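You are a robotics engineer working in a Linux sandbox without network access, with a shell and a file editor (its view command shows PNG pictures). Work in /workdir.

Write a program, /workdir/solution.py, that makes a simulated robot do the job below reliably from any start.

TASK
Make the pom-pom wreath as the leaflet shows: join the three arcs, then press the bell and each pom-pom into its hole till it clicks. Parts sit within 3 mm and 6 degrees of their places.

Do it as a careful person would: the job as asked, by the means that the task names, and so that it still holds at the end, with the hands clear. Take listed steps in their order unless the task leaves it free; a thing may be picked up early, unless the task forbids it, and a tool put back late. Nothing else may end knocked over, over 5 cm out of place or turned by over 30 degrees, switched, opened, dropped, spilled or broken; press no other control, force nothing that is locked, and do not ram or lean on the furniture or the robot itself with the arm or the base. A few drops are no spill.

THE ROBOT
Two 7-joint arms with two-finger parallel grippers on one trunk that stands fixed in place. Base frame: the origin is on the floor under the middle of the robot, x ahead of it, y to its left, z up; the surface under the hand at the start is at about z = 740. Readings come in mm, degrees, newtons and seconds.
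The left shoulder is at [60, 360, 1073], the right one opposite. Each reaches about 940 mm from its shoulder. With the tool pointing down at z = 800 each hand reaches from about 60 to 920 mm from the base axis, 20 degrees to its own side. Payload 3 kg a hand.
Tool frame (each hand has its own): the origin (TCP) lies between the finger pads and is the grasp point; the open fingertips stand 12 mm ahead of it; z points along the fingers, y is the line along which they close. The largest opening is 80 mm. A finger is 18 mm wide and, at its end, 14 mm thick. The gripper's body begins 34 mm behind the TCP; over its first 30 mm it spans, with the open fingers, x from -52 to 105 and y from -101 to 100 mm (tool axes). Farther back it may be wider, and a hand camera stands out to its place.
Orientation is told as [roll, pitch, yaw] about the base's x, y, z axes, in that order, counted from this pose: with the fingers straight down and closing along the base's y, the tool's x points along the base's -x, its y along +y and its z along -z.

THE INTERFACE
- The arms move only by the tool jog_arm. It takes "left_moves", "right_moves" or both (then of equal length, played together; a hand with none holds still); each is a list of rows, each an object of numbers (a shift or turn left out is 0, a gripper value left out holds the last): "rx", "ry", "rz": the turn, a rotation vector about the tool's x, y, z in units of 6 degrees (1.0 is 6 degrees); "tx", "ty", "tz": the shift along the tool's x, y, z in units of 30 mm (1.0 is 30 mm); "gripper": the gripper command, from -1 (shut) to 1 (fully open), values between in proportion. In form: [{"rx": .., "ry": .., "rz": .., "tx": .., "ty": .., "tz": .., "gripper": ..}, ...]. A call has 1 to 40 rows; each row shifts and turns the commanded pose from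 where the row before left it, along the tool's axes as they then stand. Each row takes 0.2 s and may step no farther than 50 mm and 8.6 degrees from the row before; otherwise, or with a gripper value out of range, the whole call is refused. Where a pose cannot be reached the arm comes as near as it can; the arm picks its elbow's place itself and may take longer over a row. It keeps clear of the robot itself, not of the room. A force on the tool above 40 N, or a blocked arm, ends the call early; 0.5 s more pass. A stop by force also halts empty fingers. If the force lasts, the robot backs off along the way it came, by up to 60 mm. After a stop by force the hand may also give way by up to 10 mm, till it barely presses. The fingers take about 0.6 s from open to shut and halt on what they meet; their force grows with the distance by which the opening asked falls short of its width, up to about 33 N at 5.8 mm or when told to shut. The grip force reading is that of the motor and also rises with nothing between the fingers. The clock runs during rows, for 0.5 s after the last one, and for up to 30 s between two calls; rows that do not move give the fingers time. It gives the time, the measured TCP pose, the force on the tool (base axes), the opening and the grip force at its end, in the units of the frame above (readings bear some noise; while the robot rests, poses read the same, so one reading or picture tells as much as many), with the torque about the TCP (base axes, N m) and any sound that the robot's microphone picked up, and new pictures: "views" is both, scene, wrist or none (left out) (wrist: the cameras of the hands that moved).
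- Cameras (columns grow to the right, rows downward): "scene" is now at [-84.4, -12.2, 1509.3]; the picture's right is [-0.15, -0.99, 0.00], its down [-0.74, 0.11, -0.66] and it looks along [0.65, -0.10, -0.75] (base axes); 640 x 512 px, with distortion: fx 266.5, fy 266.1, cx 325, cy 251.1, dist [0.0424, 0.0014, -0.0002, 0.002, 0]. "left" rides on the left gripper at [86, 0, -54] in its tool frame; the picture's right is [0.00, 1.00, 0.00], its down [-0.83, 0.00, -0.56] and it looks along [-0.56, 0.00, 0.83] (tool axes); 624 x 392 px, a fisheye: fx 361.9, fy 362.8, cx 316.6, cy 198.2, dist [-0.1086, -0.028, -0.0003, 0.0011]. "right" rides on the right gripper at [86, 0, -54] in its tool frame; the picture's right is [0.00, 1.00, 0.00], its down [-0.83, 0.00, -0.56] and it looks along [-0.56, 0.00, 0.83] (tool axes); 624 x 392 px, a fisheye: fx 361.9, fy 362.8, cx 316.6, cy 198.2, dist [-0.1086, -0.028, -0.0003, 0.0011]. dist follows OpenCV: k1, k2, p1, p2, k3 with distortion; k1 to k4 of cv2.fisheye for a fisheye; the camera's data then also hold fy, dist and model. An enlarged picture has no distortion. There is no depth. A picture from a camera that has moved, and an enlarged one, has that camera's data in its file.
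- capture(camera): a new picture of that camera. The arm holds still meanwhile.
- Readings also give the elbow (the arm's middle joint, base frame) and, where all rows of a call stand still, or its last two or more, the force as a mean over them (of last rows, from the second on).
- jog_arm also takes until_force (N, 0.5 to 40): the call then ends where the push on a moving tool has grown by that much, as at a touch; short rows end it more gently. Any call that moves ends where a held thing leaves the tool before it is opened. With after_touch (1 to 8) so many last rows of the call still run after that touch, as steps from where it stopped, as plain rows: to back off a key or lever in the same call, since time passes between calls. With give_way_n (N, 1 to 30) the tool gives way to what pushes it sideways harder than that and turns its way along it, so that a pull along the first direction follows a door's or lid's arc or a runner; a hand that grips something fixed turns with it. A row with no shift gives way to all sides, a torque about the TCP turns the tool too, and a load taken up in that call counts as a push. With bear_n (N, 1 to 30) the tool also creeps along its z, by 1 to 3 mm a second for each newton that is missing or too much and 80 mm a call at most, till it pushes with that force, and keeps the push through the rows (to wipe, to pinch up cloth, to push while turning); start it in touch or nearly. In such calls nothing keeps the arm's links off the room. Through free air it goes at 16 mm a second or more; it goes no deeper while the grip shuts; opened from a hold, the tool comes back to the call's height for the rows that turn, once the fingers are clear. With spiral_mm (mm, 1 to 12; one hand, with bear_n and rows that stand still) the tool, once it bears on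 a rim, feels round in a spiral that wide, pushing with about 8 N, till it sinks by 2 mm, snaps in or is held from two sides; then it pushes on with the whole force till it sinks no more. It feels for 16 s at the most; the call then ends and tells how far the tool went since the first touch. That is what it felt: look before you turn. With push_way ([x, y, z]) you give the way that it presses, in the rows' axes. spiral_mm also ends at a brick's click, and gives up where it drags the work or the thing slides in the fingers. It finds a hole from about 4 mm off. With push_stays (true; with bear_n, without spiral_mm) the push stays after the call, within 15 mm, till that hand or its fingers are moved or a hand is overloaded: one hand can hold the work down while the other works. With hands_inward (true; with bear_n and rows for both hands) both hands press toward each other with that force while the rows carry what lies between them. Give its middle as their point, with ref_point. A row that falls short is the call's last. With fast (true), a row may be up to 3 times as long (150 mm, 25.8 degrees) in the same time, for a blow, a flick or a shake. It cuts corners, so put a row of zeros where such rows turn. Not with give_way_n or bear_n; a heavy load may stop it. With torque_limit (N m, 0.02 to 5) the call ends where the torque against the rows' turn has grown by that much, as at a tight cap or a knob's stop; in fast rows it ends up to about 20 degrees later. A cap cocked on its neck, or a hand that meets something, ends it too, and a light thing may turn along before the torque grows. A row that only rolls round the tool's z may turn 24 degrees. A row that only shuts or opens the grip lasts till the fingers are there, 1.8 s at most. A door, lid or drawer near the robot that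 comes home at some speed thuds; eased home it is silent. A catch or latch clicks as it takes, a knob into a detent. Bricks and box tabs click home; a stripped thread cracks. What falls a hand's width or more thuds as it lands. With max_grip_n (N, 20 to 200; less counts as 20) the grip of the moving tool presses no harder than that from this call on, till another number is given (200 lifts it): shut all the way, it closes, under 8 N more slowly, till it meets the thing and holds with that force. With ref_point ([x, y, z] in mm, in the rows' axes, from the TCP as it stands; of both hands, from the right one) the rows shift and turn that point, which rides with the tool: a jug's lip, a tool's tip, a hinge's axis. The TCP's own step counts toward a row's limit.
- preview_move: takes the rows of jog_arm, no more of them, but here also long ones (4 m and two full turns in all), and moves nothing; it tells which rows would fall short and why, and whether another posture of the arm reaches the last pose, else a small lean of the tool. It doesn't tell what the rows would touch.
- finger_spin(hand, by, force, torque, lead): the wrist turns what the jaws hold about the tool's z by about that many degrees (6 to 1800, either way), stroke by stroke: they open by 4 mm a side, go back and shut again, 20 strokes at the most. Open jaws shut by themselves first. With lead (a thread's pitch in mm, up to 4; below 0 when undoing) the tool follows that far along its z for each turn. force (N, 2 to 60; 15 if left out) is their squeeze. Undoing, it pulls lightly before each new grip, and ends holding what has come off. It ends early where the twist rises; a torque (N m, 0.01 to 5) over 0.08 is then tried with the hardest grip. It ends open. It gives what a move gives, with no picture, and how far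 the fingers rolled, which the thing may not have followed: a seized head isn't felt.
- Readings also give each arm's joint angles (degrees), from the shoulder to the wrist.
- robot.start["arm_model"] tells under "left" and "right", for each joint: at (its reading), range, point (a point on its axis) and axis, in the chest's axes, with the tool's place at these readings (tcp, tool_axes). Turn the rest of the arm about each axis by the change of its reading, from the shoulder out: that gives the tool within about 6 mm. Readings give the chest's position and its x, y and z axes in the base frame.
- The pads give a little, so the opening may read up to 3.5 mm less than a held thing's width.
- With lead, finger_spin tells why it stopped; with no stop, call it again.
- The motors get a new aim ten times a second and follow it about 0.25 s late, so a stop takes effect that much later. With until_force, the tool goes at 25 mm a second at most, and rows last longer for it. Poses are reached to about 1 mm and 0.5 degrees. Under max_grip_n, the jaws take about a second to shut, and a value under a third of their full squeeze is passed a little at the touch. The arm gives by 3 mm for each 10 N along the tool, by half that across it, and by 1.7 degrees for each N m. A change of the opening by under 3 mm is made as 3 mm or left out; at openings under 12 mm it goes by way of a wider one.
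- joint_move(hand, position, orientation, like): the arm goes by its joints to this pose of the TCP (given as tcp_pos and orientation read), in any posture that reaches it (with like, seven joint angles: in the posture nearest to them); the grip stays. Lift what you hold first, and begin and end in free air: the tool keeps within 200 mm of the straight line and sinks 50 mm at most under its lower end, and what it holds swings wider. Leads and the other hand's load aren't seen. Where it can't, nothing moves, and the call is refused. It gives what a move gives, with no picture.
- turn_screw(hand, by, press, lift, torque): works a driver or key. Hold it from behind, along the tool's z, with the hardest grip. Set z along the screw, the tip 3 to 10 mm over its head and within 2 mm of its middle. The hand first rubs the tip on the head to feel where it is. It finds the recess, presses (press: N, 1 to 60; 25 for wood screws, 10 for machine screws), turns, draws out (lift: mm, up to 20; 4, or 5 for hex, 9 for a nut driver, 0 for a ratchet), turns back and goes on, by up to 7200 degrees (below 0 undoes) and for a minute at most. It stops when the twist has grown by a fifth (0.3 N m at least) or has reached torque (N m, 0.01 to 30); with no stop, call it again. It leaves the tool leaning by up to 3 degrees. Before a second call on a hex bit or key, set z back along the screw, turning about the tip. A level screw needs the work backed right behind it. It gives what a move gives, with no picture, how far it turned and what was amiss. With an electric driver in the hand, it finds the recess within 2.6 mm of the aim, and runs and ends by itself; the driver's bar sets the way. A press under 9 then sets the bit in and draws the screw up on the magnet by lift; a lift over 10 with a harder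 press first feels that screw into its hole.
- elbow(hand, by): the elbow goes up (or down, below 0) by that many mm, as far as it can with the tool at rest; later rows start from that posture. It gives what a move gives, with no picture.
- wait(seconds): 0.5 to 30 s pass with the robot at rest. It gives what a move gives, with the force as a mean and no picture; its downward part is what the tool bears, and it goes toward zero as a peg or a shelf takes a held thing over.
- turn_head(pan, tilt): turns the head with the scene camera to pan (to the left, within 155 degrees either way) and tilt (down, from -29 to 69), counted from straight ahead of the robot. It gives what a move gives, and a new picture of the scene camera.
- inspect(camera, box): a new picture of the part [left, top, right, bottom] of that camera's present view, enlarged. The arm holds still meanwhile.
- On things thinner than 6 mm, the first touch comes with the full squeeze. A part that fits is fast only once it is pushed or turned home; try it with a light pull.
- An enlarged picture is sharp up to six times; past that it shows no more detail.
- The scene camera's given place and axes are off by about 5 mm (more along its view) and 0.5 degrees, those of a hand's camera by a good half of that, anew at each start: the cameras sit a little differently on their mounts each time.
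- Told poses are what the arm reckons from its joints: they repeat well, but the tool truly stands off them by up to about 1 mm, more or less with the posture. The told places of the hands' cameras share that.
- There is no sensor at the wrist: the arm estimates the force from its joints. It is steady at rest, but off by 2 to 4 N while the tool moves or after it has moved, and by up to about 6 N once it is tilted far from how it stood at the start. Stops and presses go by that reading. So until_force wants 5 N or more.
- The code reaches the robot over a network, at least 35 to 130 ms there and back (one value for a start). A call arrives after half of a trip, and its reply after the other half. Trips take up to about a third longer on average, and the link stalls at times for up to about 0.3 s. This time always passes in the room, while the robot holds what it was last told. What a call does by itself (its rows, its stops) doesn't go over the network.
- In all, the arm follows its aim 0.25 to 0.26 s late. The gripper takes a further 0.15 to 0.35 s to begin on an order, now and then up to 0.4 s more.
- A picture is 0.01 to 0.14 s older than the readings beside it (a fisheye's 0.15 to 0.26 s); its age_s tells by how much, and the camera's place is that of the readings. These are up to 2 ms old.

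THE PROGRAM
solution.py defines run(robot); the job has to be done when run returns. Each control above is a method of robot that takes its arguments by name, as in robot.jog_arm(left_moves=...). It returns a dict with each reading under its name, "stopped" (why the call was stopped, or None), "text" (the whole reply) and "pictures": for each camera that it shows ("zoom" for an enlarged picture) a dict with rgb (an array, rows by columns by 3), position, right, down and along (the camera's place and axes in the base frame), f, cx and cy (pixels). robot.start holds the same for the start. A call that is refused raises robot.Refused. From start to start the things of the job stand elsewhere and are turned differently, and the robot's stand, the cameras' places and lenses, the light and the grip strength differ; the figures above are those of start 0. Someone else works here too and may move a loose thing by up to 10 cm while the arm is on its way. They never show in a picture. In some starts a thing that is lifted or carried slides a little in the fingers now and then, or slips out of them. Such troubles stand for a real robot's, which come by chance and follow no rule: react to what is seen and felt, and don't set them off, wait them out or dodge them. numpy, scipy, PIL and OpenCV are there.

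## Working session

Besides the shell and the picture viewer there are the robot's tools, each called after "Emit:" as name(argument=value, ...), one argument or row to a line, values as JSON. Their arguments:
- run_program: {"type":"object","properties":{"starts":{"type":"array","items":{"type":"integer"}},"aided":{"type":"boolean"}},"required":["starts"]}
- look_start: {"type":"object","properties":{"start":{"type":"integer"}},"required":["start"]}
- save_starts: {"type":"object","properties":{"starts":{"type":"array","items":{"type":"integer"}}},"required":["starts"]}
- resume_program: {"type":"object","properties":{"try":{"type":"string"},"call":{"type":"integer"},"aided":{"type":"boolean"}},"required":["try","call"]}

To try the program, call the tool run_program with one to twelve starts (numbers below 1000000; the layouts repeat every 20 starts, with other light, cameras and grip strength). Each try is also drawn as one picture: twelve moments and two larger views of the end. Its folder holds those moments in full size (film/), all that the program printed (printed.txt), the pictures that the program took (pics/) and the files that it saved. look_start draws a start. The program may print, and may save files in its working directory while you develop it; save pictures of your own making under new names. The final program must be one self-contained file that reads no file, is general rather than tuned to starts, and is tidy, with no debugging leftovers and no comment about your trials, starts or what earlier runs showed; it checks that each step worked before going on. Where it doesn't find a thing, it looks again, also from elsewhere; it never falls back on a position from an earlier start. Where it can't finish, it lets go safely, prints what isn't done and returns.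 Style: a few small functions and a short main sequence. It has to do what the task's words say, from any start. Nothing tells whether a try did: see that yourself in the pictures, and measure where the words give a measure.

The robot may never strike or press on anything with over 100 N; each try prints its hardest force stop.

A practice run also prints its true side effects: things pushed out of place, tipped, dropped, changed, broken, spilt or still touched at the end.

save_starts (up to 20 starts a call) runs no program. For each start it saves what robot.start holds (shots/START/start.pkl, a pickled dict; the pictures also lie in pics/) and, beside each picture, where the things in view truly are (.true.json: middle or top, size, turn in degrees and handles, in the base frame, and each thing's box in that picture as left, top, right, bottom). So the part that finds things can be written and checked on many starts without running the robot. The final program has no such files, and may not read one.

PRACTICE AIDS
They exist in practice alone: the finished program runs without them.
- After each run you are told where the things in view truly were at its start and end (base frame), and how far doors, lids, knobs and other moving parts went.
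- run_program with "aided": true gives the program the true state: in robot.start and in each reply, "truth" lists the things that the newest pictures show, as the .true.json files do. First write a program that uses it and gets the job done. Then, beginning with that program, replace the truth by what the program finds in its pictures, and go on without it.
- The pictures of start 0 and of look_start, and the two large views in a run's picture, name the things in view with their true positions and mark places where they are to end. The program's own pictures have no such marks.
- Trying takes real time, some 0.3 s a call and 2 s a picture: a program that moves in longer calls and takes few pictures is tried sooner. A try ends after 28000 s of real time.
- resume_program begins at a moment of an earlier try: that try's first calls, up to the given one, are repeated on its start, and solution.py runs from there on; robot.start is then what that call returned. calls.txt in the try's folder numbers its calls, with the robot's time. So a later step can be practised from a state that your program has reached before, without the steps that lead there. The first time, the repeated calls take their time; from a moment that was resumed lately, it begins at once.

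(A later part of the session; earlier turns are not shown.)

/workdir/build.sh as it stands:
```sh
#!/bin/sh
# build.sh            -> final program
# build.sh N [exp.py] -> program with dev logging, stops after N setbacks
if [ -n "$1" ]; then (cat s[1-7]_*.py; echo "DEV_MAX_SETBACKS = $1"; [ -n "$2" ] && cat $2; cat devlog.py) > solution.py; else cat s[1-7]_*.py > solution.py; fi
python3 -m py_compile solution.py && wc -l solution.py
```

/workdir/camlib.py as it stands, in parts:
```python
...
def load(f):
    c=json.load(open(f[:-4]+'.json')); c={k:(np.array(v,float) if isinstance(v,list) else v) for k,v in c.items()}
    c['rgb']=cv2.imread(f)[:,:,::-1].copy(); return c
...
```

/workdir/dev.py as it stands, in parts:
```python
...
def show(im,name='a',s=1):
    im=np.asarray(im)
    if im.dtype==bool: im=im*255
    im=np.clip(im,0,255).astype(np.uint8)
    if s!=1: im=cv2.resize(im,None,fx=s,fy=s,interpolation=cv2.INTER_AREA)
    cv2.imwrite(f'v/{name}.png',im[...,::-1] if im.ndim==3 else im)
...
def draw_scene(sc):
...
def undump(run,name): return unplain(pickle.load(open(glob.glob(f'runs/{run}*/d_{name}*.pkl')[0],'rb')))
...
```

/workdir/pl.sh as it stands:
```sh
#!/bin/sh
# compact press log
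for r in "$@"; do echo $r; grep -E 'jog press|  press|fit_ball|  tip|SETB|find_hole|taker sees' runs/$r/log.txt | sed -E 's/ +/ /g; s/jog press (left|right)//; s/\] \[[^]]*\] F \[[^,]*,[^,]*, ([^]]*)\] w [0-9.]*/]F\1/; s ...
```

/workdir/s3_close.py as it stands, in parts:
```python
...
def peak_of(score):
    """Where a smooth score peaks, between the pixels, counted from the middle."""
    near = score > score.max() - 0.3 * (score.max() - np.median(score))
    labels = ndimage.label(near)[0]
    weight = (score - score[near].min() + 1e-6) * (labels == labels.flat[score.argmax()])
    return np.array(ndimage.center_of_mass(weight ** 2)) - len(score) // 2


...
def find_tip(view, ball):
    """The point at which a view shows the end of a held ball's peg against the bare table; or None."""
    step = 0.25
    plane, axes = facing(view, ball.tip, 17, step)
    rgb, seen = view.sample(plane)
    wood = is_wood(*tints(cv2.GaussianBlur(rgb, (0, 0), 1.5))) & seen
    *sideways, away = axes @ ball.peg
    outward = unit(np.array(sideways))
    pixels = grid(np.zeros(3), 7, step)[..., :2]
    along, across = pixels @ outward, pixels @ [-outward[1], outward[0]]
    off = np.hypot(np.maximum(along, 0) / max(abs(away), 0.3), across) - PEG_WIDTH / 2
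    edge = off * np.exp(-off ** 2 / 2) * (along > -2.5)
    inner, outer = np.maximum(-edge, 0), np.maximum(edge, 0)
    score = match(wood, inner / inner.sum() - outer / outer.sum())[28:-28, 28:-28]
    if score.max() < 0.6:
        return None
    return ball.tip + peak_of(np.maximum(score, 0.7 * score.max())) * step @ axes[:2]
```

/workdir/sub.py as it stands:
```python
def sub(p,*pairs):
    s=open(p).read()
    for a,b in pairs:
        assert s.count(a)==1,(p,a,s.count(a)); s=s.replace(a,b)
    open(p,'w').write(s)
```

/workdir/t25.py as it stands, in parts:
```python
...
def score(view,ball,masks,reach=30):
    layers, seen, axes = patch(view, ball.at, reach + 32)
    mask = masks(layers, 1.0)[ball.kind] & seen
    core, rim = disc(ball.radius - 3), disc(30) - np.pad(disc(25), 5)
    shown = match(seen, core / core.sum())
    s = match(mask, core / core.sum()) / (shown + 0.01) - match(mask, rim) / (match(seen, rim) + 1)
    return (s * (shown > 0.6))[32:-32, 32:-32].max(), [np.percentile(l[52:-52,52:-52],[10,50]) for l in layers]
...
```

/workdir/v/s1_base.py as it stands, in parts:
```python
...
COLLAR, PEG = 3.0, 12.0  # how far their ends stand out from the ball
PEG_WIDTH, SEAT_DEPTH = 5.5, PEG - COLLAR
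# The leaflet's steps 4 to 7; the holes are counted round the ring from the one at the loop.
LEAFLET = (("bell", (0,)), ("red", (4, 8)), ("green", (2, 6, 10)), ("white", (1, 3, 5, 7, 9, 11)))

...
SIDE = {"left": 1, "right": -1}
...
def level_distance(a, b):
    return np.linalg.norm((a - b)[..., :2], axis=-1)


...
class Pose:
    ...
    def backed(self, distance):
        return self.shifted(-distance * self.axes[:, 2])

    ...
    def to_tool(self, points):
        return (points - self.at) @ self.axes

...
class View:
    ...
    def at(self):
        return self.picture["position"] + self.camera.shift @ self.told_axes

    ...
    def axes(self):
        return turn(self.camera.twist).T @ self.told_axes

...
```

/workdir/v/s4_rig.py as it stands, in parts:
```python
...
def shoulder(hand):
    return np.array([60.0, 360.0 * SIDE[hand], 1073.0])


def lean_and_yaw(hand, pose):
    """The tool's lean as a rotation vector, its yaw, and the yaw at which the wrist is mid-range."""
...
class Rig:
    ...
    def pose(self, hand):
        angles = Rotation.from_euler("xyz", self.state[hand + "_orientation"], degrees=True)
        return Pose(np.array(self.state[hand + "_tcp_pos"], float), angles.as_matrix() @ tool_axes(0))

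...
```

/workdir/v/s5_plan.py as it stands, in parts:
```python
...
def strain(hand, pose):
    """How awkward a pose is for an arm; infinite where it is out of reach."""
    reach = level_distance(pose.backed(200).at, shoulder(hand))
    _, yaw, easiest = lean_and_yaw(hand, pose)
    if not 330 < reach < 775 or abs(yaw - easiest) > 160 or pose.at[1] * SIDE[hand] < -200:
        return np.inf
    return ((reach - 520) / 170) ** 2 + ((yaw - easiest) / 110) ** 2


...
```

View /workdir/v/a.png

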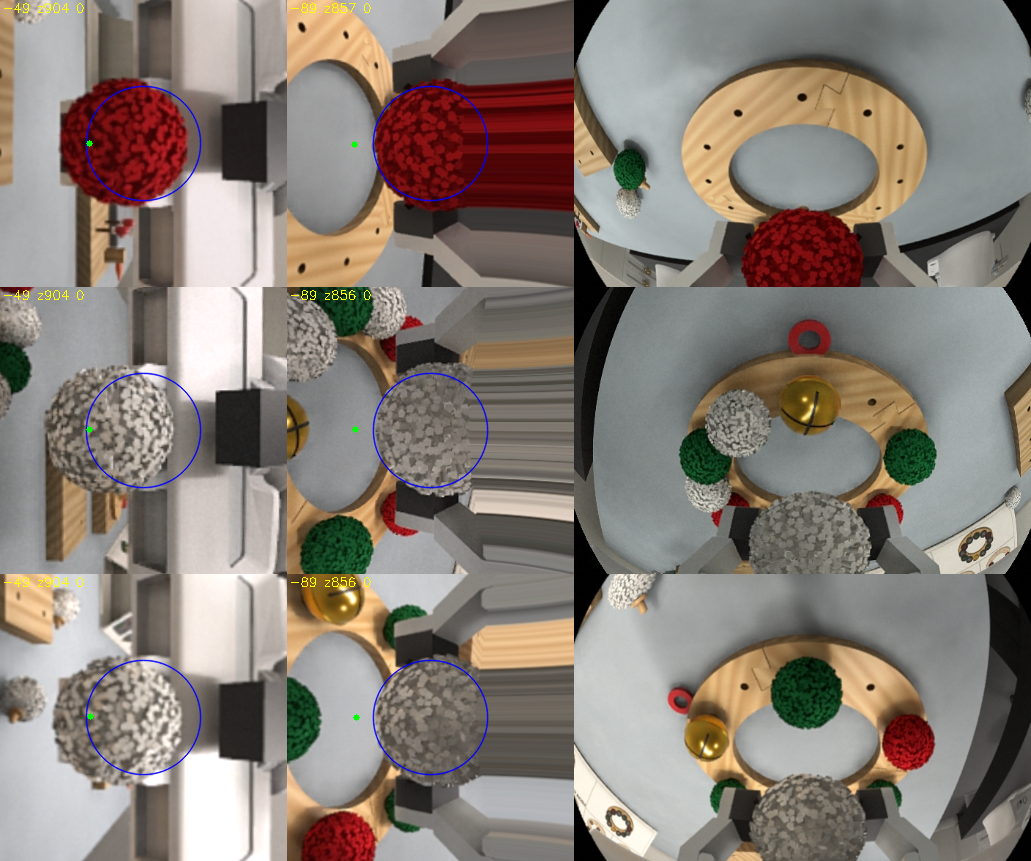

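```bash
cd /workdir && sed -n '76,106p' runs/029_start45/log.txt | cut -c1-330; python3 - <<'E'
import numpy as np,pickle
np.set_printoptions(precision=0,suppress=True,linewidth=200)
J=np.load('runs/029_start45/joints.npy')
for t in (460.8,523.3,524.4): print(J[np.argmin(abs(J[:,0]-t))][[0,8,9,10,11,12,13,14,18,19,20]])
s=pickle.load(open('shots/0/start.pkl','rb')); print([j['range'] for j in s['arm_model']['right']['joints']] if isinstance(s['arm_model']['right'],dict) and 'joints' in s['arm_model']['right'] else s['arm_model']['right'])
E
grep -l 'out of reach' runs/02[6789]*/log.txt; grep -h 'out of reach' runs/02[6789]*/log.txt | cut -c1-200
```

```text
 412.8 c199 survey [([410.0, -104.0], 150, 3, True)] r470,-556 g474,66 g733,-479 g754,25 w452,-361 w739,-319 w421,132 w658,250 w634,-564?
 412.8 c199 fit_ball red 8
 412.8 c199  aside red [ 470.7 -556.4  760.1] el 27 True
 433.2 c201   observe red True [ 470.9 -556.3  759.9] moved [ 0.1  0.1 -0.2] peg -148 el 23 turned 5 False 468
 433.2 c201      truth [465.0, -558.0, 763.0] el 27 err [ 1.1 -1.2 -0.8]
 440.0 c205   grasped right [ 471.  -556.   761.2] [  0.   0. -90.] err [0.1 0.3 0.3] w 39.0 cost -10
 452.5 c211   observe red True [ 452.2 -510.2  760. ] moved [ 4.2  3.8 -0.5] peg -15 el 23 turned 12 True 445
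 452.5 c211      truth [458.0, -512.0, 763.0] el 27 err [-0.5  0.3 -0.7]
 458.1 c213   observe red True [ 452.1 -510.8  760.5] moved [-0.1 -0.5  0.5] peg -18 el 29 turned 7 True 1112
 458.1 c213      truth [458.0, -512.0, 763.0] el 27 err [-0.9 -0.3  0.4]
 460.8 c215    jog grasp right [ 469.3 -516.2  799.4]  F [-1.9, -0.2, -0.7] w 24.0 ['right hand out of reach, approached as far as the arm can: row 4 (row 4: joint 6 at its end (1 is at the shoulder); short by 6.0 mm and 0.0 degrees)']
 460.8 c215 SETBACK the right hand fell short ['fit_ball', 'grasp']
 460.8 c215 stand_clear
 471.2 c218   unwind right [-120.0, 49.3, 100.6] [-25.9, -7.5, 1.8] 
 500.7 c231 survey [([410.0, -102.0], 151, 3, True)] r452,-510 g734,-480 g475,66 g754,25 w739,-319 w452,-361 w421,132 w659,251 w634,-565
 500.7 c231 fit_ball red 8
 521.8 c233   observe red True [ 452.2 -510.7  759.9] moved [-0.8 -0.3 -0. ] peg -18 el 29 turned 0 True 852
 521.8 c233      truth [458.0, -512.0, 763.0] el 27 err [-0.8 -0.3 -0.2]
 523.3 c234    jog grasp right [ 423.9 -501.7  828.7]  F [-3.7, 0.2, -0.5] w 24.0 ['right hand out of reach, approached as far as the arm can: row 1 (row 1: joint 6 at its end (1 is at the shoulder); short by 18.0 mm and 1.0 degrees)']
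 523.3 c234 SETBACK the right hand fell short ['fit_ball', 'grasp']
 523.3 c234 stand_clear
 524.4 c235    jog stand_clear right [ 409.7 -496.9  856.1]  F [-1.5, 0.0, -2.7] w 24.0 ['right hand out of reach, approached as far as the arm can: row 3 (row 3: joint 4 at its end (1 is at the shoulder); short by 6.0 mm and 0.0 degrees)']
 533.5 c237   unwind right [-118.1, 41.6, 98.0] [-29.0, -4.2, 5.1] 
 560.3 c250 survey [([410.0, -104.0], 150, 3, True)] r452,-510 g474,66 g734,-480 g754,25 w452,-361 w421,132 w739,-319 w659,251 w634,-567?
 560.3 c250 fit_ball red 8
 560.3 c250  aside red [ 452.8 -510.4  760. ] el 29 True
 578.7 c252   observe red True [ 452.6 -510.2  759.6] moved [-0.3  0.2 -0.3] peg -18 el 29 turned 0 True 521
 578.7 c252      truth [458.0, -512.0, 763.0] el 27 err [-0.4  0.2 -0.4]
 585.5 c256   grasped right [ 452.8 -509.9  759.8] [ -0.1   0.1 -20.1] err [ 0.2  0.3 -0.8] w 38.7 cost -10
 600.5 c262   observe red True [ 449.8 -519.2  760. ] moved [-0.2  0.8 -0.5] peg -91 el 4 turned 6 True 758
 600.5 c262      truth [450.0, -525.0, 760.0] el 0 err [-0.3 -0.2  0.5]
[ 461.  -26.   24.    4.  160.   -2.  -33. -184.  247. -445. 1327.]
[ 523.  -32.   15.   10.  169.    1.  -33. -186.  203. -433. 1357.]
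[ 524.  -34.    6.   11.  174.   -3.  -28. -183.  162. -410. 1379.]
{'at': [2.6, -7.4, 3.2, 129.12, 0.58, 58.09, 5.01], 'range': [[-164.0, 164.0], [-99.0, 99.0], [-164.0, 164.0], [6.0, 174.0], [-164.0, 164.0], [-33.0, 179.0], [-209.0, 119.0]], 'point': [[60.0, -360.0, 0.0], [60.0, -360.0, 0.0], [19.3, -361.8, 313.4], [100.7, -353.5, 324.0], [468.9, -317.2, 192.2], [468.9, -317.2, 192.2], [556.8, -308.7, 85.4]], 'axis': [[0.0, 0.0, 1.0], [-0.0454, 0.999, 0.0], [-0.1286, -0.0058, 0.9917], [-0.1006, 0.9949, -0.0072], [0.8465, 0.0818, -0.526], [-0.0953, 0.9954, 0.0014], [0.0028, 0.0017, -1.0]], 'slides': [False, False, False, False, False, False, False], 'tcp': [557.1, -308.5, -14.6], 'tool_axes': [[-1.0, -0.008, -0.0029], [-0.0081, 1.0, 0.0017], [0.0028, 0.0017, -1.0]]}
runs/029_start45/log.txt
 460.8 c215    jog grasp right [ 469.3 -516.2  799.4]  F [-1.9, -0.2, -0.7] w 24.0 ['right hand out of reach, approached as far as the arm can: row 4 (row 4: joint 6 at its end (1 is at the shoulder);
 523.3 c234    jog grasp right [ 423.9 -501.7  828.7]  F [-3.7, 0.2, -0.5] w 24.0 ['right hand out of reach, approached as far as the arm can: row 1 (row 1: joint 6 at its end (1 is at the shoulder); 
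 524.4 c235    jog stand_clear right [ 409.7 -496.9  856.1]  F [-1.5, 0.0, -2.7] w 24.0 ['right hand out of reach, approached as far as the arm can: row 3 (row 3: joint 4 at its end (1 is at the shoul
```

```bash
cd /workdir && python3 - <<'E'
from sub import sub
sub('s5_plan.py',('''    reach = level_distance(pose.backed(200).at, shoulder(hand))
    _, yaw, easiest = lean_and_yaw(hand, pose)
    if not 330 < reach < 775 or abs(yaw - easiest) > 160 or pose.at[1] * SIDE[hand] < -200:
''','''    reach, wrist_room = (level_distance(pose.backed(distance).at, shoulder(hand)) for distance in (200, 330))
    _, yaw, easiest = lean_and_yaw(hand, pose)
    if min(reach, wrist_room) < 330 or reach > 775 or abs(yaw - easiest) > 160 or pose.at[1] * SIDE[hand] < -200:
'''))
E
./pl.sh 029_start46 029_start50 | grep -E 'False|^029' | cut -c1-1100
```

```text
029_start46
277.0 c133 red 4: taker sees [-1.6 0. 0. ] right off [-0.2 0.8 -0.1] [0 1 3 6 7 8] mv[-1.7 0.1 0.6] [-0. 1.1 9.3]F10.1 =False; [0.3 0.6 5.4]F3.9 [ 0.5 0.5 -0.6]F6.7 ['snap'] =True;
438.6 c225 green 6: taker sees [-1.6 0.1 0.6] right off [-1.3 0.3 -1.2] [1 4 5 7] mv[-2.7 -2.7 0.9] [1. 0.4 9.3]F19.3 =False; [0.6 0.4 9.1]F21.4 =False; [0.3 0.5 4. ]F7.0 [ 0. 0.6 -1. ]F6.5 ['snap'] =True;
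486.1 c256 green 10: taker sees [ 1.2 -0. 0.3] left off [-0.6 -0.9 -0.6] [ 5 8 9 11] mv[0.6 1. 0.6] [ 0.4 -0.5 9. ]F14.1 =False; [ 0.2 -0.5 9.1]F13.3 =False; [ 0.1 -0.8 4.8]F6.2 [ 0.6 -0.8 -0.5]F7.4 ['snap'] =True;
533.8 c287 white 1: taker sees [-1.1 0.2 1.3] right off [-1.5 0.6 -1.4] [ 1 5 11] mv[-0.6 -1. 1.2] [0.9 0.5 9.4]F18.4 =False; [0.7 0.3 9. ]F15.3 =False; [0.2 0.5 4.9]F7.0 [0.1 0.5 2.6]F12.9 [ 0.4 0.7 -1.2]F19.8 ['snap'] =True;
585.0 c320 white 3: taker sees [-1.4 0.1 0.8] right off [-0.3 0.2 -0.3] [3 7 9] mv[0.2 1.4 1.4] [0.8 0.7 9.3]F14.4 =False; [0.7 0.7 9.3]F14.6 =False; [0.2 0.7 4.5]F4.8 [ 0.3 0.6 -0.9]F9.1 ['snap'] =True;
637.7 c353 white 5: taker sees [ 0.6 -0.2 1.4] left off [-0.3 -0.2 -0.3] [3 5 9] mv[0.8 0.7 1.5] [ 1. -0.8 9.4]F18.0 =False; [ 0.8 -0.7 9. ]F16.3 =False; [ 0.3 -0.2 4.6]F5.5 [ 0.2 -0.6 -1.1]F7.8 ['snap'] =True;
687.2 c384 white 7: taker sees [ 0.7 -0.2 1.3] left off [-0.1 0.6 -0.1] [ 3 11] mv[1.1 0.1 0.3] [ 0.2 -0.7 8.5]F14.9 =False; [ 0. -0.8 9. ]F16.1 =False; [ 1. -0.6 4.8]F4.6 [ 0.9 -0.9 -0.8]F7.2 ['snap'] =True;
029_start50
192.3 c89 bell 0: taker sees [-0.4 -0.2 1.2] left off [-0.4 -0.6 -0.4] [ 2 3 4 8 9 10 11] mv[-1. -0.2 0.3] [ 1. -0.7 9.5]F12.7 =False; [-0.2 -0.2 9.2]F10.8 =False; [ 0.6 -0.9 4.7]F4.7 [ 0.5 -0.6 2.6]F12.6 [ 0.6 -0.9 -1.4]F15.5 ['snap'] =True;
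306.3 c156 red 8: taker sees [-0.6 -0.2 1.7] left off [-0.3 0.6 -0.3] [ 0 4 5 7 10 11] mv[1.7 1.9 0.7] [ 0.4 -1.6 10.3]F19.6 =False; [ 0.8 -1. 9. ]F13.8 =False; [ 0.4 -0.5 4.4]F7.3 [ 0.6 -0.8 -0.7]F7.0 ['snap'] =True;
383.0 c198 green 2: taker sees [-0.9 0. 0.3] right off [-0.9 1.8 -0.8] [ 0 4 5 7 11] mv[-0.1 -1.5 1. ] [0.8 0.2 9.4]F14.9 =False; [1.3 0.6 9.2]F11.0 =False; [0.5 0.3 8.6]F12.3 =False; [0.8 0.8 9.3]F15.6 =False; [0.6 0.1 8.7]F13.1 =False; [ 0.8 -0.2 9.4]F13.2 =False; [ 0.6 -0.2 8.8]F11.1 =False; [0.4 0.3 9. ]F11.6 =False; right off [ 0.1 -0.2 0.1] [ 0 4 5 7 11] mv[4. 1.6 1. ] [1. 0.4 9.1]F12.9 =False; [1. 0.6 8.9]F12.8 =False; [0.3 0.2 4.4]F5.4 [0.3 0.6 2.4]F12.4 [ 0.6 0.7 -1.6]F15.9 ['snap'] =True;
```

```bash
cd /workdir && for r in runs/028* runs/029*; do echo -n "${r#runs/}: "; awk '/  tip (left|right)/{h=substr($4,1,1); n=0} /  press False/{n++} /  press True/{printf "%s%d ",h,n} /  tip /{if(open)printf "x "; open=1} /  press True/{open=0}' $r/log.txt; echo; done; cat t22.py | head -30
```

```text
028_start40: l0 l0 r0 l0 x l0 l0 l0 l0 r0 l0 x l0 r0 
028_start42: x x r0 l0 r0 l0 l0 r0 l0 r0 l0 l0 r0 l0 
028_start43: x x x x l0 x x x r0 l0 r0 l0 r0 l0 x x x l0 l0 l0 r0 l0 
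029_start44: l0 r2 l2 r2 l0 l2 l0 r0 l0 l0 l0 r0 
029_start45: l0 x l0 l0 l0 l0 r1 l0 l0 r0 r0 x l0 r0 
029_start46: l0 r1 l0 l0 r2 l2 r2 r2 l2 l2 r0 l0 
029_start49: l0 l0 l0 l0 r0 l0 l0 r0 r0 l0 r0 l0 
029_start50: l2 r0 l2 x r2 l0 l0 x l0 l0 r0 r0 l0 l0 
029_start51: l3 l0 r0 l0 r0 l0 r0 r0 l0 l0 r0 l0 
import re,sys,glob,numpy as np
for r in sys.argv[1:]:
  for f in sorted(glob.glob(f'runs/{r}*/log.txt')):
    R=[]; first=True
    for l in open(f):
        n=lambda t:[float(x) for x in t.split()]
        if 'fit_ball' in l and 'SETB' not in l: kind=l.split()[3]; first=True; sees=None
        if m:=re.search(r'taker sees \[(.*)\]',l): sees=n(m[1])
        if m:=re.search(r'tip (\w+) \[(.*)\] off \[(.*)\]',l): hand=m[1]; off=n(m[3]); step=[]
        if m:=re.search(r'jog press \w+ \[([^]]*)\].* w ([\d.]+)',l): step.append(n(m[1])[2]); w=m[2]
        if m:=re.search(r'  press (\w+)',l):
            if first: R.append((hand,off[0],off[1],step[-1]-(0 if m[1]=='True' else 8),m[1],kind,w,sees))
            first=False
    print(f)
    for x in sorted(R,key=lambda x:x[:2]): print('  %5s off %5.1f %5.1f  depth err %5.1f %5s %6s %s %s'%x)
```

```bash
cd /workdir && python3 - <<'E'
from sub import sub
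sub('s3_close.py',('''    return ball.tip + peak_of(np.maximum(score, 0.7 * score.max())) * step @ axes[:2]''','''    return ball.tip + (peak_of(np.maximum(score, 0.7 * score.max())) * step + BLUNT * outward) @ axes[:2]'''))
sub('s1_base.py',('''PEG_WIDTH, SEAT_DEPTH = 5.5, PEG - COLLAR
''','''PEG_WIDTH, SEAT_DEPTH = 5.5, PEG - COLLAR
BLUNT = 0.55  # a peg looks that much shorter than it is
'''))
E
python3 - <<'E'
import os; os.chdir('/workdir')
from dev import *
v,b,p=undump('029_start46','tip_04'); t=find_tip(v,b); import dev; dev.BLUNT=0; t0=find_tip(v,b); print(p.to_tool(t)-p.to_tool(t0))
E
./build.sh 20
```

```text
[0.4  0.01 0.38]
1729 solution.py
```

```bash
cd /workdir && sed -i 's/^BLUNT = 0.55/BLUNT = 0.7/' s1_base.py && ./build.sh 20
```

```text
1729 solution.py
```

Emit:
run_program(
  starts=[52,53,54,55,56,57,58,59],
  aided=false,
)

```text
start 52: the program ran to its end; ended at 883 s after 489 calls; force stops 0; side effects: none; picture: runs/030_start52/film.png
truly, at the start (base frame, mm): hanger arc middle [776.0, 40.0, 746.0], turned -75.0 degrees; wreath arc middle [604.0, 122.0, 746.0], turned -7.0 degrees; wreath arc middle [684.0, -126.0, 746.0], turned -178.0 degrees; big white pom-pom middle [669.0, 126.0, 772.0], turned -104.0 degrees; wreath bell middle [844.0, -241.0, 758.0], turned 78.0 degrees; big white pom-pom middle [586.0, 160.0, 772.0], turned 32.0 degrees; big green pom-pom middle [676.0, -386.0, 760.0], turned -56.0 degrees; big white pom-pom middle [785.0, -176.0, 760.0], turned 140.0 degrees; big red pom-pom middle [825.0, 291.0, 760.0], turned 53.0 degrees; big white pom-pom middle [678.0, 5.0, 760.0], turned 126.0 degrees; big green pom-pom middle [834.0, 396.0, 760.0], turned -74.0 degrees; big white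 pom-pom middle [830.0, -357.0, 760.0], turned -30.0 degrees; big red pom-pom middle [692.0, -191.0, 759.0], turned -88.0 degrees; big white pom-pom middle [542.0, -220.0, 760.0], turned -86.0 degrees; big green pom-pom middle [807.0, 178.0, 760.0], turned 75.0 degrees; pom-pom block middle [695.0, -270.0, 751.0], turned -90.0 degrees
truly, at the end (base frame, mm): hanger arc middle [540.0, -1.0, 746.0], turned -58.0 degrees; wreath arc middle [412.0, -9.0, 746.0], turned 62.0 degrees; wreath arc middle [475.0, -112.0, 746.0], turned -179.0 degrees; big white pom-pom middle [387.0, -22.0, 768.0], turned -128.0 degrees; wreath bell middle [558.0, -17.0, 766.0], turned -75.0 degrees; big white pom-pom middle [448.0, 42.0, 768.0], turned 23.0 degrees; big green pom-pom middle [494.0, 43.0, 769.0], turned -28.0 degrees; big white pom-pom middle [498.0, -127.0, 768.0], turned -165.0 degrees; big red pom-pom middle [453.0, -128.0, 768.0], turned 150.0 degrees; big white pom-pom middle [413.0, -106.0, 768.0], turned 136.0 degrees; big green pom-pom middle [537.0, -104.0, 769.0], turned 32.0 degrees; big white pom-pom middle [560.0, -63.0, 768.0], turned 151.0 degrees; big red pom-pom middle [409.0, 18.0, 768.0], turned -89.0 degrees; big white pom-pom middle [534.0, 21.0, 768.0], turned -44.0 degrees; big green pom-pom middle [389.0, -67.0, 768.0], turned 132.0 degrees; little fir figure middle [625.0, -477.0, 788.0], turned -90.0 degrees
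The wreath is made.
time 882.5 misses 7

start 53: the program ran to its end; ended at 519 s after 170 calls; force stops 0; side effects: none; picture: runs/030_start53/film.png
truly, at the start (base frame, mm): hanger arc middle [783.0, -5.0, 746.0], turned 92.0 degrees; wreath arc middle [538.0, -1.0, 746.0], turned 101.0 degrees; wreath arc middle [663.0, -228.0, 746.0], turned -167.0 degrees; big white pom-pom middle [843.0, 296.0, 760.0], turned 51.0 degrees; wreath bell middle [731.0, -478.0, 758.0], turned 33.0 degrees; big white pom-pom middle [742.0, -104.0, 760.0], turned -161.0 degrees; big green pom-pom middle [654.0, -258.0, 772.0], turned 148.0 degrees; big white pom-pom middle [796.0, -263.0, 757.0], turned -102.0 degrees; big red pom-pom middle [575.0, 48.0, 763.0], turned -48.0 degrees; big white pom-pom middle [654.0, 327.0, 760.0], turned -162.0 degrees; big green pom-pom middle [688.0, 41.0, 760.0], turned 41.0 degrees; big white pom-pom middle [810.0, -400.0, 760.0], turned 37.0 degrees; big red pom-pom middle [817.0, -336.0, 760.0], turned 1.0 degrees; big white pom-pom middle [536.0, -435.0, 760.0], turned 121.0 degrees; big green pom-pom middle [551.0, 118.0, 760.0], turned 90.0 degrees; pom-pom block middle [695.0, 210.0, 751.0], turned -90.0 degrees
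truly, at the end (base frame, mm): hanger arc middle [783.0, -5.0, 746.0], turned 92.0 degrees; wreath arc middle [537.0, 0.0, 746.0], turned 102.0 degrees; wreath arc middle [663.0, -228.0, 746.0], turned -167.0 degrees; big white pom-pom middle [843.0, 296.0, 760.0], turned 51.0 degrees; wreath bell middle [731.0, -478.0, 758.0], turned 33.0 degrees; big white pom-pom middle [523.0, -341.0, 760.0], turned -31.0 degrees; big green pom-pom middle [654.0, -258.0, 772.0], turned 148.0 degrees; big white pom-pom middle [796.0, -263.0, 757.0], turned -102.0 degrees; big red pom-pom middle [513.0, -246.0, 760.0], turned -93.0 degrees; big white pom-pom middle [654.0, 327.0, 760.0], turned -162.0 degrees; big green pom-pom middle [527.0, 208.0, 760.0], turned -149.0 degrees; big white pom-pom middle [810.0, -400.0, 760.0], turned 37.0 degrees; big red pom-pom middle [817.0, -336.0, 760.0], turned 1.0 degrees; big white pom-pom middle [536.0, -435.0, 760.0], turned 121.0 degrees; big green pom-pom middle [551.0, 118.0, 760.0], turned 90.0 degrees; mitten arm middle [485.0, 570.0, 784.0], turned -90.0 degrees
Setback: there is no room to take hold of an arc.
Setback: there is no room to take hold of an arc.
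Setback: there is no room to take hold of an arc.
Setback: there is no room to take hold of an arc.
Setback: there is no room to take hold of an arc.
Setback: there is no room to take hold of an arc.
Setback: there is no room to take hold of an arc.
Setback: there is no room to take hold of an arc.
Setback: there is no room to take hold of an arc.
Setback: there is no room to take hold of an arc.
Not done: the arcs are not all joined; hole 0 lacks its bell; hole 4 lacks its red pom-pom; hole 8 lacks its red pom-pom; hole 2 lacks its green pom-pom; hole 6 lacks its green pom-pom; hole 10 lacks its green pom-pom; hole 1 lacks its white pom-pom; hole 3 lacks its white pom-pom; hole 5 lacks its white pom-pom; hole 7 lacks its white pom-pom; hole 9 lacks its white pom-pom; hole 11 lacks its white pom-pom.
time 519.0 misses 0

start 54: the program ran to its end; ended at 960 s after 527 calls; force stops 0; side effects: none; picture: runs/030_start54/film.png
truly, at the start (base frame, mm): hanger arc middle [776.0, -9.0, 746.0], turned -75.0 degrees; wreath arc middle [673.0, 125.0, 746.0], turned 0.0 degrees; wreath arc middle [684.0, -176.0, 746.0], turned -178.0 degrees; big white pom-pom middle [672.0, 44.0, 757.0], turned 42.0 degrees; wreath bell middle [597.0, -228.0, 755.0], turned -159.0 degrees; big white pom-pom middle [639.0, -2.0, 760.0], turned -87.0 degrees; big green pom-pom middle [535.0, -193.0, 760.0], turned -104.0 degrees; big white pom-pom middle [595.0, -423.0, 760.0], turned -47.0 degrees; big red pom-pom middle [511.0, 325.0, 760.0], turned -141.0 degrees; big white pom-pom middle [621.0, 108.0, 772.0], turned -148.0 degrees; big green pom-pom middle [776.0, 369.0, 760.0], turned 69.0 degrees; big white pom-pom middle [835.0, -362.0, 760.0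], turned -142.0 degrees; big red pom-pom middle [861.0, -252.0, 757.0], turned -74.0 degrees; big white pom-pom middle [685.0, -230.0, 762.0], turned -86.0 degrees; big green pom-pom middle [776.0, 24.0, 772.0], turned -39.0 degrees; pom-pom block middle [590.0, 253.0, 751.0], turned -86.0 degrees
truly, at the end (base frame, mm): hanger arc middle [543.0, 20.0, 746.0], turned -60.0 degrees; wreath arc middle [415.0, 16.0, 746.0], turned 59.0 degrees; wreath arc middle [474.0, -89.0, 746.0], turned 179.0 degrees; big white pom-pom middle [560.0, -42.0, 768.0], turned -91.0 degrees; wreath bell middle [560.0, 3.0, 766.0], turned -115.0 degrees; big white pom-pom middle [390.0, 5.0, 768.0], turned -106.0 degrees; big green pom-pom middle [536.0, -82.0, 768.0], turned 3.0 degrees; big white pom-pom middle [496.0, -105.0, 768.0], turned -179.0 degrees; big red pom-pom middle [413.0, 44.0, 768.0], turned 37.0 degrees; big white pom-pom middle [537.0, 43.0, 768.0], turned 119.0 degrees; big green pom-pom middle [389.0, -41.0, 768.0], turned 115.0 degrees; big white pom-pom middle [412.0, -82.0, 768.0], turned -45.0 degrees; big red pom-pom middle [451.0, -104.0, 768.0], turned -146.0 degrees; big white pom-pom middle [453.0, 66.0, 768.0], turned -151.0 degrees; big green pom-pom middle [498.0, 66.0, 768.0], turned 159.0 degrees; little fir figure middle [625.0, -527.0, 788.0], turned -90.0 degrees
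Setback: the green pom-pom is not where it was seen.
The wreath is made.
time 960.0 misses 3

start 55: the program ran to its end; ended at 1181 s after 592 calls; force stops 0; side effects: none; picture: runs/030_start55/film.png
truly, at the start (base frame, mm): hanger arc middle [688.0, -100.0, 746.0], turned -78.0 degrees; wreath arc middle [514.0, 10.0, 746.0], turned 22.0 degrees; wreath arc middle [593.0, -289.0, 746.0], turned -173.0 degrees; big white pom-pom middle [558.0, 48.0, 772.0], turned 155.0 degrees; wreath bell middle [652.0, -545.0, 758.0], turned -149.0 degrees; big white pom-pom middle [437.0, -107.0, 760.0], turned 92.0 degrees; big green pom-pom middle [432.0, -310.0, 760.0], turned 115.0 degrees; big white pom-pom middle [714.0, -533.0, 760.0], turned -7.0 degrees; big red pom-pom middle [580.0, -27.0, 757.0], turned -166.0 degrees; big white pom-pom middle [347.0, -16.0, 757.0], turned -8.0 degrees; big green pom-pom middle [772.0, -34.0, 763.0], turned -57.0 degrees; big white pom-pom middle [736.0, -363.0, 760.0], turned -71.0 degrees; big red pom-pom middle [644.0, -311.0, 772.0], turned 171.0 degrees; big white pom-pom middle [456.0, -499.0, 760.0], turned 93.0 degrees; big green pom-pom middle [730.0, 22.0, 760.0], turned -133.0 degrees; pom-pom block middle [595.0, -420.0, 751.0], turned -90.0 degrees
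truly, at the end (base frame, mm): hanger arc middle [412.0, -141.0, 746.0], turned 178.0 degrees; wreath arc middle [475.0, -29.0, 746.0], turned -62.0 degrees; wreath arc middle [355.0, -26.0, 746.0], turned 58.0 degrees; big white pom-pom middle [435.0, -148.0, 768.0], turned -8.0 degrees; wreath bell middle [389.0, -147.0, 766.0], turned 16.0 degrees; big white pom-pom middle [498.0, -88.0, 768.0], turned -105.0 degrees; big green pom-pom middle [474.0, -127.0, 768.0], turned -139.0 degrees; big white pom-pom middle [350.0, -124.0, 768.0], turned -60.0 degrees; big red pom-pom middle [500.0, -42.0, 768.0], turned -118.0 degrees; big white pom-pom middle [394.0, 23.0, 769.0], turned -33.0 degrees; big green pom-pom middle [329.0, -83.0, 768.0], turned -57.0 degrees; big white pom-pom middle [330.0, -37.0, 768.0], turned -123.0 degrees; big red pom-pom middle [354.0, 2.0, 768.0], turned -63.0 degrees; big white pom-pom middle [479.0, -2.0, 768.0], turned -54.0 degrees; big green pom-pom middle [439.0, 22.0, 768.0], turned -17.0 degrees; tall fir tree middle [490.0, 520.0, 798.0], turned -90.0 degrees
Setback: the arm was stopped: stopped in row 5 (right hand): the held thing left the tool; the commanded pose is now the measured one.
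Setback: the arm was stopped: stopped in row 4 (left hand): the held thing left the tool; the commanded pose is now the measured one.
Setback: the arm was stopped: stopped in row 5 (right hand): the held thing left the tool; the commanded pose is now the measured one.
The wreath is made.
time 1180.7 misses 1

start 56: the program ran to its end; ended at 856 s after 484 calls; force stops 0; side effects: none; picture: runs/030_start56/film.png
truly, at the start (base frame, mm): hanger arc middle [734.0, -61.0, 746.0], turned -77.0 degrees; wreath arc middle [628.0, 68.0, 746.0], turned 0.0 degrees; wreath arc middle [634.0, -226.0, 746.0], turned -178.0 degrees; big white pom-pom middle [658.0, 33.0, 757.0], turned 143.0 degrees; wreath bell middle [740.0, -297.0, 754.0], turned 85.0 degrees; big white pom-pom middle [625.0, -95.0, 757.0], turned 14.0 degrees; big green pom-pom middle [512.0, -414.0, 760.0], turned 25.0 degrees; big white pom-pom middle [506.0, -233.0, 760.0], turned -55.0 degrees; big red pom-pom middle [668.0, 303.0, 763.0], turned 25.0 degrees; big white pom-pom middle [712.0, 332.0, 760.0], turned 179.0 degrees; big green pom-pom middle [529.0, -61.0, 760.0], turned 76.0 degrees; big white pom-pom middle [591.0, -285.0, 760.0], turned -98.0 degrees; big red pom-pom middle [585.0, -499.0, 760.0], turned 39.0 degrees; big white pom-pom middle [697.0, -462.0, 760.0], turned 5.0 degrees; big green pom-pom middle [594.0, 20.0, 760.0], turned 77.0 degrees; pom-pom block middle [714.0, 188.0, 751.0], turned -91.0 degrees
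truly, at the end (base frame, mm): hanger arc middle [435.0, 159.0, 746.0], turned -1.0 degrees; wreath arc middle [373.0, 46.0, 746.0], turned 119.0 degrees; wreath arc middle [493.0, 44.0, 746.0], turned -121.0 degrees; big white pom-pom middle [369.0, 19.0, 768.0], turned 120.0 degrees; wreath bell middle [458.0, 165.0, 766.0], turned -166.0 degrees; big white pom-pom middle [454.0, -5.0, 768.0], turned -62.0 degrees; big green pom-pom middle [519.0, 101.0, 768.0], turned -73.0 degrees; big white pom-pom middle [412.0, 166.0, 768.0], turned -167.0 degrees; big red pom-pom middle [348.0, 58.0, 768.0], turned 115.0 degrees; big white pom-pom middle [497.0, 141.0, 768.0], turned 155.0 degrees; big green pom-pom middle [373.0, 144.0, 768.0], turned 43.0 degrees; big white pom-pom middle [349.0, 104.0, 768.0], turned -121.0 degrees; big red pom-pom middle [494.0, 16.0, 768.0], turned -147.0 degrees; big white pom-pom middle [518.0, 54.0, 768.0], turned -103.0 degrees; big green pom-pom middle [409.0, -5.0, 768.0], turned 164.0 degrees; mitten arm middle [435.0, 570.0, 784.0], turned -90.0 degrees
The wreath is made.
time 855.6 misses 0

start 57: the program ran to its end; ended at 949 s after 483 calls; force stops 0; side effects: none; picture: runs/030_start57/film.png
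truly, at the start (base frame, mm): hanger arc middle [737.0, -3.0, 746.0], turned -76.0 degrees; wreath arc middle [461.0, -63.0, 746.0], turned -79.0 degrees; wreath arc middle [634.0, -176.0, 746.0], turned -178.0 degrees; big white pom-pom middle [714.0, 385.0, 760.0], turned -88.0 degrees; wreath bell middle [777.0, -366.0, 760.0], turned 30.0 degrees; big white pom-pom middle [618.0, 356.0, 760.0], turned -68.0 degrees; big green pom-pom middle [793.0, -211.0, 760.0], turned -52.0 degrees; big white pom-pom middle [483.0, -366.0, 760.0], turned 114.0 degrees; big red pom-pom middle [658.0, 32.0, 757.0], turned -117.0 degrees; big white pom-pom middle [656.0, 139.0, 760.0], turned 53.0 degrees; big green pom-pom middle [605.0, 10.0, 760.0], turned -21.0 degrees; big white pom-pom middle [511.0, -256.0, 760.0], turned -154.0 degrees; big red pom-pom middle [769.0, -266.0, 760.0], turned 66.0 degrees; big white pom-pom middle [593.0, -437.0, 760.0], turned 141.0 degrees; big green pom-pom middle [727.0, 115.0, 760.0], turned -47.0 degrees; pom-pom block middle [569.0, 289.0, 751.0], turned -124.0 degrees
truly, at the end (base frame, mm): hanger arc middle [430.0, 140.0, 746.0], turned 0.0 degrees; wreath arc middle [369.0, 27.0, 746.0], turned 120.0 degrees; wreath arc middle [489.0, 26.0, 746.0], turned -120.0 degrees; big white pom-pom middle [514.0, 38.0, 768.0], turned 73.0 degrees; wreath bell middle [453.0, 146.0, 766.0], turned 101.0 degrees; big white pom-pom middle [492.0, 123.0, 768.0], turned 147.0 degrees; big green pom-pom middle [515.0, 83.0, 768.0], turned -61.0 degrees; big white pom-pom middle [407.0, 146.0, 768.0], turned -165.0 degrees; big red pom-pom middle [344.0, 39.0, 768.0], turned -30.0 degrees; big white pom-pom middle [452.0, -24.0, 768.0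], turned 33.0 degrees; big green pom-pom middle [368.0, 123.0, 768.0], turned -136.0 degrees; big white pom-pom middle [344.0, 84.0, 768.0], turned -106.0 degrees; big red pom-pom middle [491.0, -2.0, 768.0], turned -150.0 degrees; big white pom-pom middle [367.0, -1.0, 768.0], turned -33.0 degrees; big green pom-pom middle [406.0, -24.0, 768.0], turned 178.0 degrees; turned post middle [633.0, -527.0, 825.0], turned -90.0 degrees
Setback: the arm was stopped: stopped in row 7 (right hand): the held thing left the tool; the commanded pose is now the measured one.
The wreath is made.
time 948.7 misses 2

start 58: the program ran to its end; ended at 810 s after 460 calls; force stops 0; side effects: none; picture: runs/030_start58/film.png
truly, at the start (base frame, mm): hanger arc middle [688.0, 38.0, 746.0], turned -78.0 degrees; wreath arc middle [566.0, 166.0, 746.0], turned 2.0 degrees; wreath arc middle [584.0, -126.0, 746.0], turned -178.0 degrees; big white pom-pom middle [461.0, 228.0, 760.0], turned 33.0 degrees; wreath bell middle [472.0, -226.0, 758.0], turned 80.0 degrees; big white pom-pom middle [537.0, 169.0, 772.0], turned 93.0 degrees; big green pom-pom middle [445.0, -343.0, 760.0], turned 51.0 degrees; big white pom-pom middle [731.0, -298.0, 760.0], turned 91.0 degrees; big red pom-pom middle [555.0, 89.0, 760.0], turned -101.0 degrees; big white pom-pom middle [689.0, 356.0, 760.0], turned -73.0 degrees; big green pom-pom middle [597.0, 118.0, 757.0], turned 178.0 degrees; big white pom-pom middle [540.0, -153.0, 772.0], turned -144.0 degrees; big red pom-pom middle [639.0, -174.0, 760.0], turned 159.0 degrees; big white pom-pom middle [633.0, -358.0, 760.0], turned 104.0 degrees; big green pom-pom middle [653.0, 194.0, 760.0], turned -6.0 degrees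; pom-pom block middle [595.0, -270.0, 751.0], turned -90.0 degrees
truly, at the end (base frame, mm): hanger arc middle [481.0, 41.0, 746.0], turned -61.0 degrees; wreath arc middle [352.0, 39.0, 746.0], turned 59.0 degrees; wreath arc middle [410.0, -66.0, 746.0], turned 178.0 degrees; big white pom-pom middle [475.0, 64.0, 768.0], turned 135.0 degrees; wreath bell middle [498.0, 23.0, 766.0], turned -6.0 degrees; big white pom-pom middle [432.0, -83.0, 768.0], turned 26.0 degrees; big green pom-pom middle [326.0, -18.0, 768.0], turned -92.0 degrees; big white pom-pom middle [348.0, -57.0, 768.0], turned -48.0 degrees; big red pom-pom middle [351.0, 67.0, 768.0], turned 57.0 degrees; big white pom-pom middle [327.0, 28.0, 768.0], turned 75.0 degrees; big green pom-pom middle [437.0, 87.0, 768.0], turned -115.0 degrees; big white pom-pom middle [390.0, 88.0, 768.0], turned -151.0 degrees; big red pom-pom middle [387.0, -81.0, 768.0], turned -33.0 degrees; big white pom-pom middle [496.0, -22.0, 768.0], turned -93.0 degrees; big green pom-pom middle [472.0, -61.0, 768.0], turned -157.0 degrees; turned post middle [583.0, -477.0, 825.0], turned -90.0 degrees
The wreath is made.
time 809.9 misses 2

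start 59: the program ran to its end; ended at 1521 s after 721 calls; force stops 0; side effects: none; picture: runs/030_start59/film.png
truly, at the start (base frame, mm): hanger arc middle [710.0, -102.0, 746.0], turned -76.0 degrees; wreath arc middle [535.0, 13.0, 746.0], turned -72.0 degrees; wreath arc middle [634.0, -276.0, 746.0], turned -178.0 degrees; big white pom-pom middle [794.0, -16.0, 757.0], turned -79.0 degrees; wreath bell middle [617.0, -520.0, 758.0], turned 20.0 degrees; big white pom-pom middle [716.0, 51.0, 760.0], turned 139.0 degrees; big green pom-pom middle [511.0, -440.0, 760.0], turned 50.0 degrees; big white pom-pom middle [493.0, -374.0, 760.0], turned 106.0 degrees; big red pom-pom middle [519.0, 129.0, 760.0], turned 179.0 degrees; big white pom-pom middle [703.0, 127.0, 761.0], turned -134.0 degrees; big green pom-pom middle [493.0, -98.0, 760.0], turned -33.0 degrees; big white pom-pom middle [665.0, -341.0, 760.0], turned -65.0 degrees; big red pom-pom middle [795.0, -495.0, 760.0], turned 60.0 degrees; big white pom-pom middle [788.0, -424.0, 760.0], turned -156.0 degrees; big green pom-pom middle [836.0, 200.0, 759.0], turned -41.0 degrees; pom-pom block middle [722.0, 204.0, 751.0], turned -95.0 degrees
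truly, at the end (base frame, mm): hanger arc middle [367.0, 20.0, 746.0], turned 57.0 degrees; wreath arc middle [429.0, -92.0, 746.0], turned 177.0 degrees; wreath arc middle [494.0, 9.0, 746.0], turned -63.0 degrees; big white pom-pom middle [794.0, -16.0, 757.0], turned -79.0 degrees; wreath bell middle [374.0, 42.0, 766.0], turned -102.0 degrees; big white pom-pom middle [367.0, -82.0, 768.0], turned 131.0 degrees; big green pom-pom middle [347.0, -42.0, 768.0], turned 127.0 degrees; big white pom-pom middle [349.0, 4.0, 768.0], turned -110.0 degrees; big red pom-pom middle [518.0, -5.0, 768.0], turned -153.0 degrees; big white pom-pom middle [497.0, 36.0, 768.0], turned 147.0 degrees; big green pom-pom middle [491.0, -88.0, 768.0], turned 57.0 degrees; big white pom-pom middle [516.0, -51.0, 768.0], turned -38.0 degrees; big red pom-pom middle [406.0, -107.0, 768.0], turned -23.0 degrees; big white pom-pom middle [450.0, -109.0, 768.0], turned 180.0 degrees; big green pom-pom middle [460.0, 61.0, 768.0], turned 7.0 degrees; mitten arm middle [435.0, 520.0, 784.0], turned -90.0 degrees
Setback: the fingers shut to 0 mm, not to 40.
Setback: the arm was stopped: stopped in row 14 (right hand): the held thing left the tool; the commanded pose is now the measured one.
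Setback: the peg does not show.
Setback: the white pom-pom is not where it was seen.
Setback: the peg of a white pom-pom cannot be reached.
Setback: the white pom-pom is not where it was seen.
Setback: the white pom-pom is not where it was seen.
Setback: the white pom-pom is not where it was seen.
Setback: the white pom-pom is not where it was seen.
Setback: the white pom-pom is not where it was seen.
Setback: the white pom-pom is not where it was seen.
Setback: the white pom-pom is not where it was seen.
Setback: the white pom-pom is not where it was seen.
Not done: hole 11 lacks its white pom-pom.
time 1520.5 misses 0
```

```bash
cd /workdir && head -40 runs/030_start53/log.txt | cut -c1-250; cat > t37.py <<'E'
from dev import *
sc,c=undump('030_start53','scene_02'); im=np.ascontiguousarray(draw_scene(sc))
f=sorted(glob.glob('runs/030_start53/pics/*.png')); s=cv2.imread(f[1] if 'scene' in f[1] else [x for x in f if 'scene' in x][0])[...,::-1]
show(np.hstack([im[:450,130:650],s[:450]]))
E
python3 t37.py
```

```text
   0.0 c0 stand_clear
  29.3 c13 survey [([606.0, 13.0], 192, 1, False), ([862.0, -2.0], 182, 1, True), ([649.0, -160.0], 282, 1, False)] b725,-480 r570,44 r809,-335 g551,111 g683,36 g659,-261? w539,-439 w661,329 w747,-100 w802,-403 w839,290 w789,-264?
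  29.3 c13 lay_hanger
  29.3 c13 site [470. -40. 752.] 210
  29.3 c13  aside red [570.9  44.3 759.7] el 24 True
  56.9 c16   observe red True [570.3  44.7 760.2] moved [-0.6  0.4  0.5] peg 50 el 24 turned 0 True 603
  63.7 c20   grasped right [571.   44.6 766.6] [14.9  0.1 60.3] err [-0.9  0.8 -0.3] w 38.7 cost -3
  71.2 c24 carry_arc
  71.2 c24  aside white [ 747.8 -100.8  760.8] el 0 True
  74.9 c26   observe white True [ 747.8 -100.5  761. ] moved [-0.   0.3  0.2] peg -161 el 0 turned 0 True 916
  81.2 c30   grasped right [ 747.5 -101.1  762.3] [-0.3  0.2 19.8] err [-0.3 -0.6  0.3] w 38.4 cost -9
  88.6 c34  aside green [683.6  36.8 759.5] el 1 True
  95.9 c37   observe green True [683.9  36.9 758.8] moved [ 0.3  0.  -0.7] peg 42 el 1 turned 0 True 927
 102.6 c41   grasped left [683.8  36.3 760.1] [   0.1    0.1 -139.7] err [-0.1 -0.6  0.3] w 38.7 cost -9
 110.3 c45 SETBACK there is no room to take hold of an arc ['lay_hanger', 'carry_arc']
 110.3 c45 stand_clear
 145.2 c61 survey [([604.0, 15.0], 192, 1, False), ([862.0, -2.0], 182, 1, True), ([649.0, -160.0], 282, 1, False)] b726,-481 r506,-245 r810,-336 g531,202 g551,112 g660,-261 w526,-334 w539,-439 w661,329 w803,-404 w839,290 w790,-264?
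 145.2 c61 lay_hanger
 145.2 c61 site [470. -40. 752.] 210
 145.2 c61 carry_arc
 145.2 c61 SETBACK there is no room to take hold of an arc ['lay_hanger', 'carry_arc']
 145.2 c61 stand_clear
 187.8 c74 survey [([604.0, 15.0], 192, 1, False), ([862.0, -2.0], 182, 1, True), ([649.0, -160.0], 282, 1, False)] b725,-480 r506,-245 r810,-335 g530,203 g551,111 g660,-261? w526,-334 w539,-439 w802,-403 w839,291 w661,329 w790,-264?
 187.8 c74 lay_hanger
 187.8 c74 site [470. -40. 752.] 210
 187.8 c74 carry_arc
 187.8 c74 SETBACK there is no room to take hold of an arc ['lay_hanger', 'carry_arc']
 187.8 c74 stand_clear
 232.1 c87 survey [([606.0, 15.0], 192, 1, False), ([862.0, -2.0], 182, 1, True), ([649.0, -160.0], 282, 1, False)] b725,-481 r506,-245 r810,-335 g531,202 g551,112 g659,-261 w525,-335 w661,329 w803,-404 w839,290 w539,-439 w789,-263?
 232.1 c87 lay_hanger
 232.1 c87 site [470. -40. 752.] 210
 232.1 c87 carry_arc
 232.1 c87 SETBACK there is no room to take hold of an arc ['lay_hanger', 'carry_arc']
 232.1 c87 stand_clear
 254.6 c88   unwind right [-117.7, 62.0, 98.5] [-26.0, -7.2, 1.8] 
 282.5 c101 survey [([604.0, 15.0], 192, 1, False), ([862.0, -2.0], 182, 1, True), ([649.0, -160.0], 282, 1, False)] b726,-481 r506,-245 r810,-335 g531,203 g551,112 g660,-261 w526,-334 w539,-439 w661,329 w804,-404 w790,-264? w839,290?
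 282.5 c101 lay_hanger
 282.5 c101 site [470. -40. 752.] 210
 282.5 c101 carry_arc
 282.5 c101 SETBACK there is no room to take hold of an arc ['lay_hanger', 'carry_arc']
```

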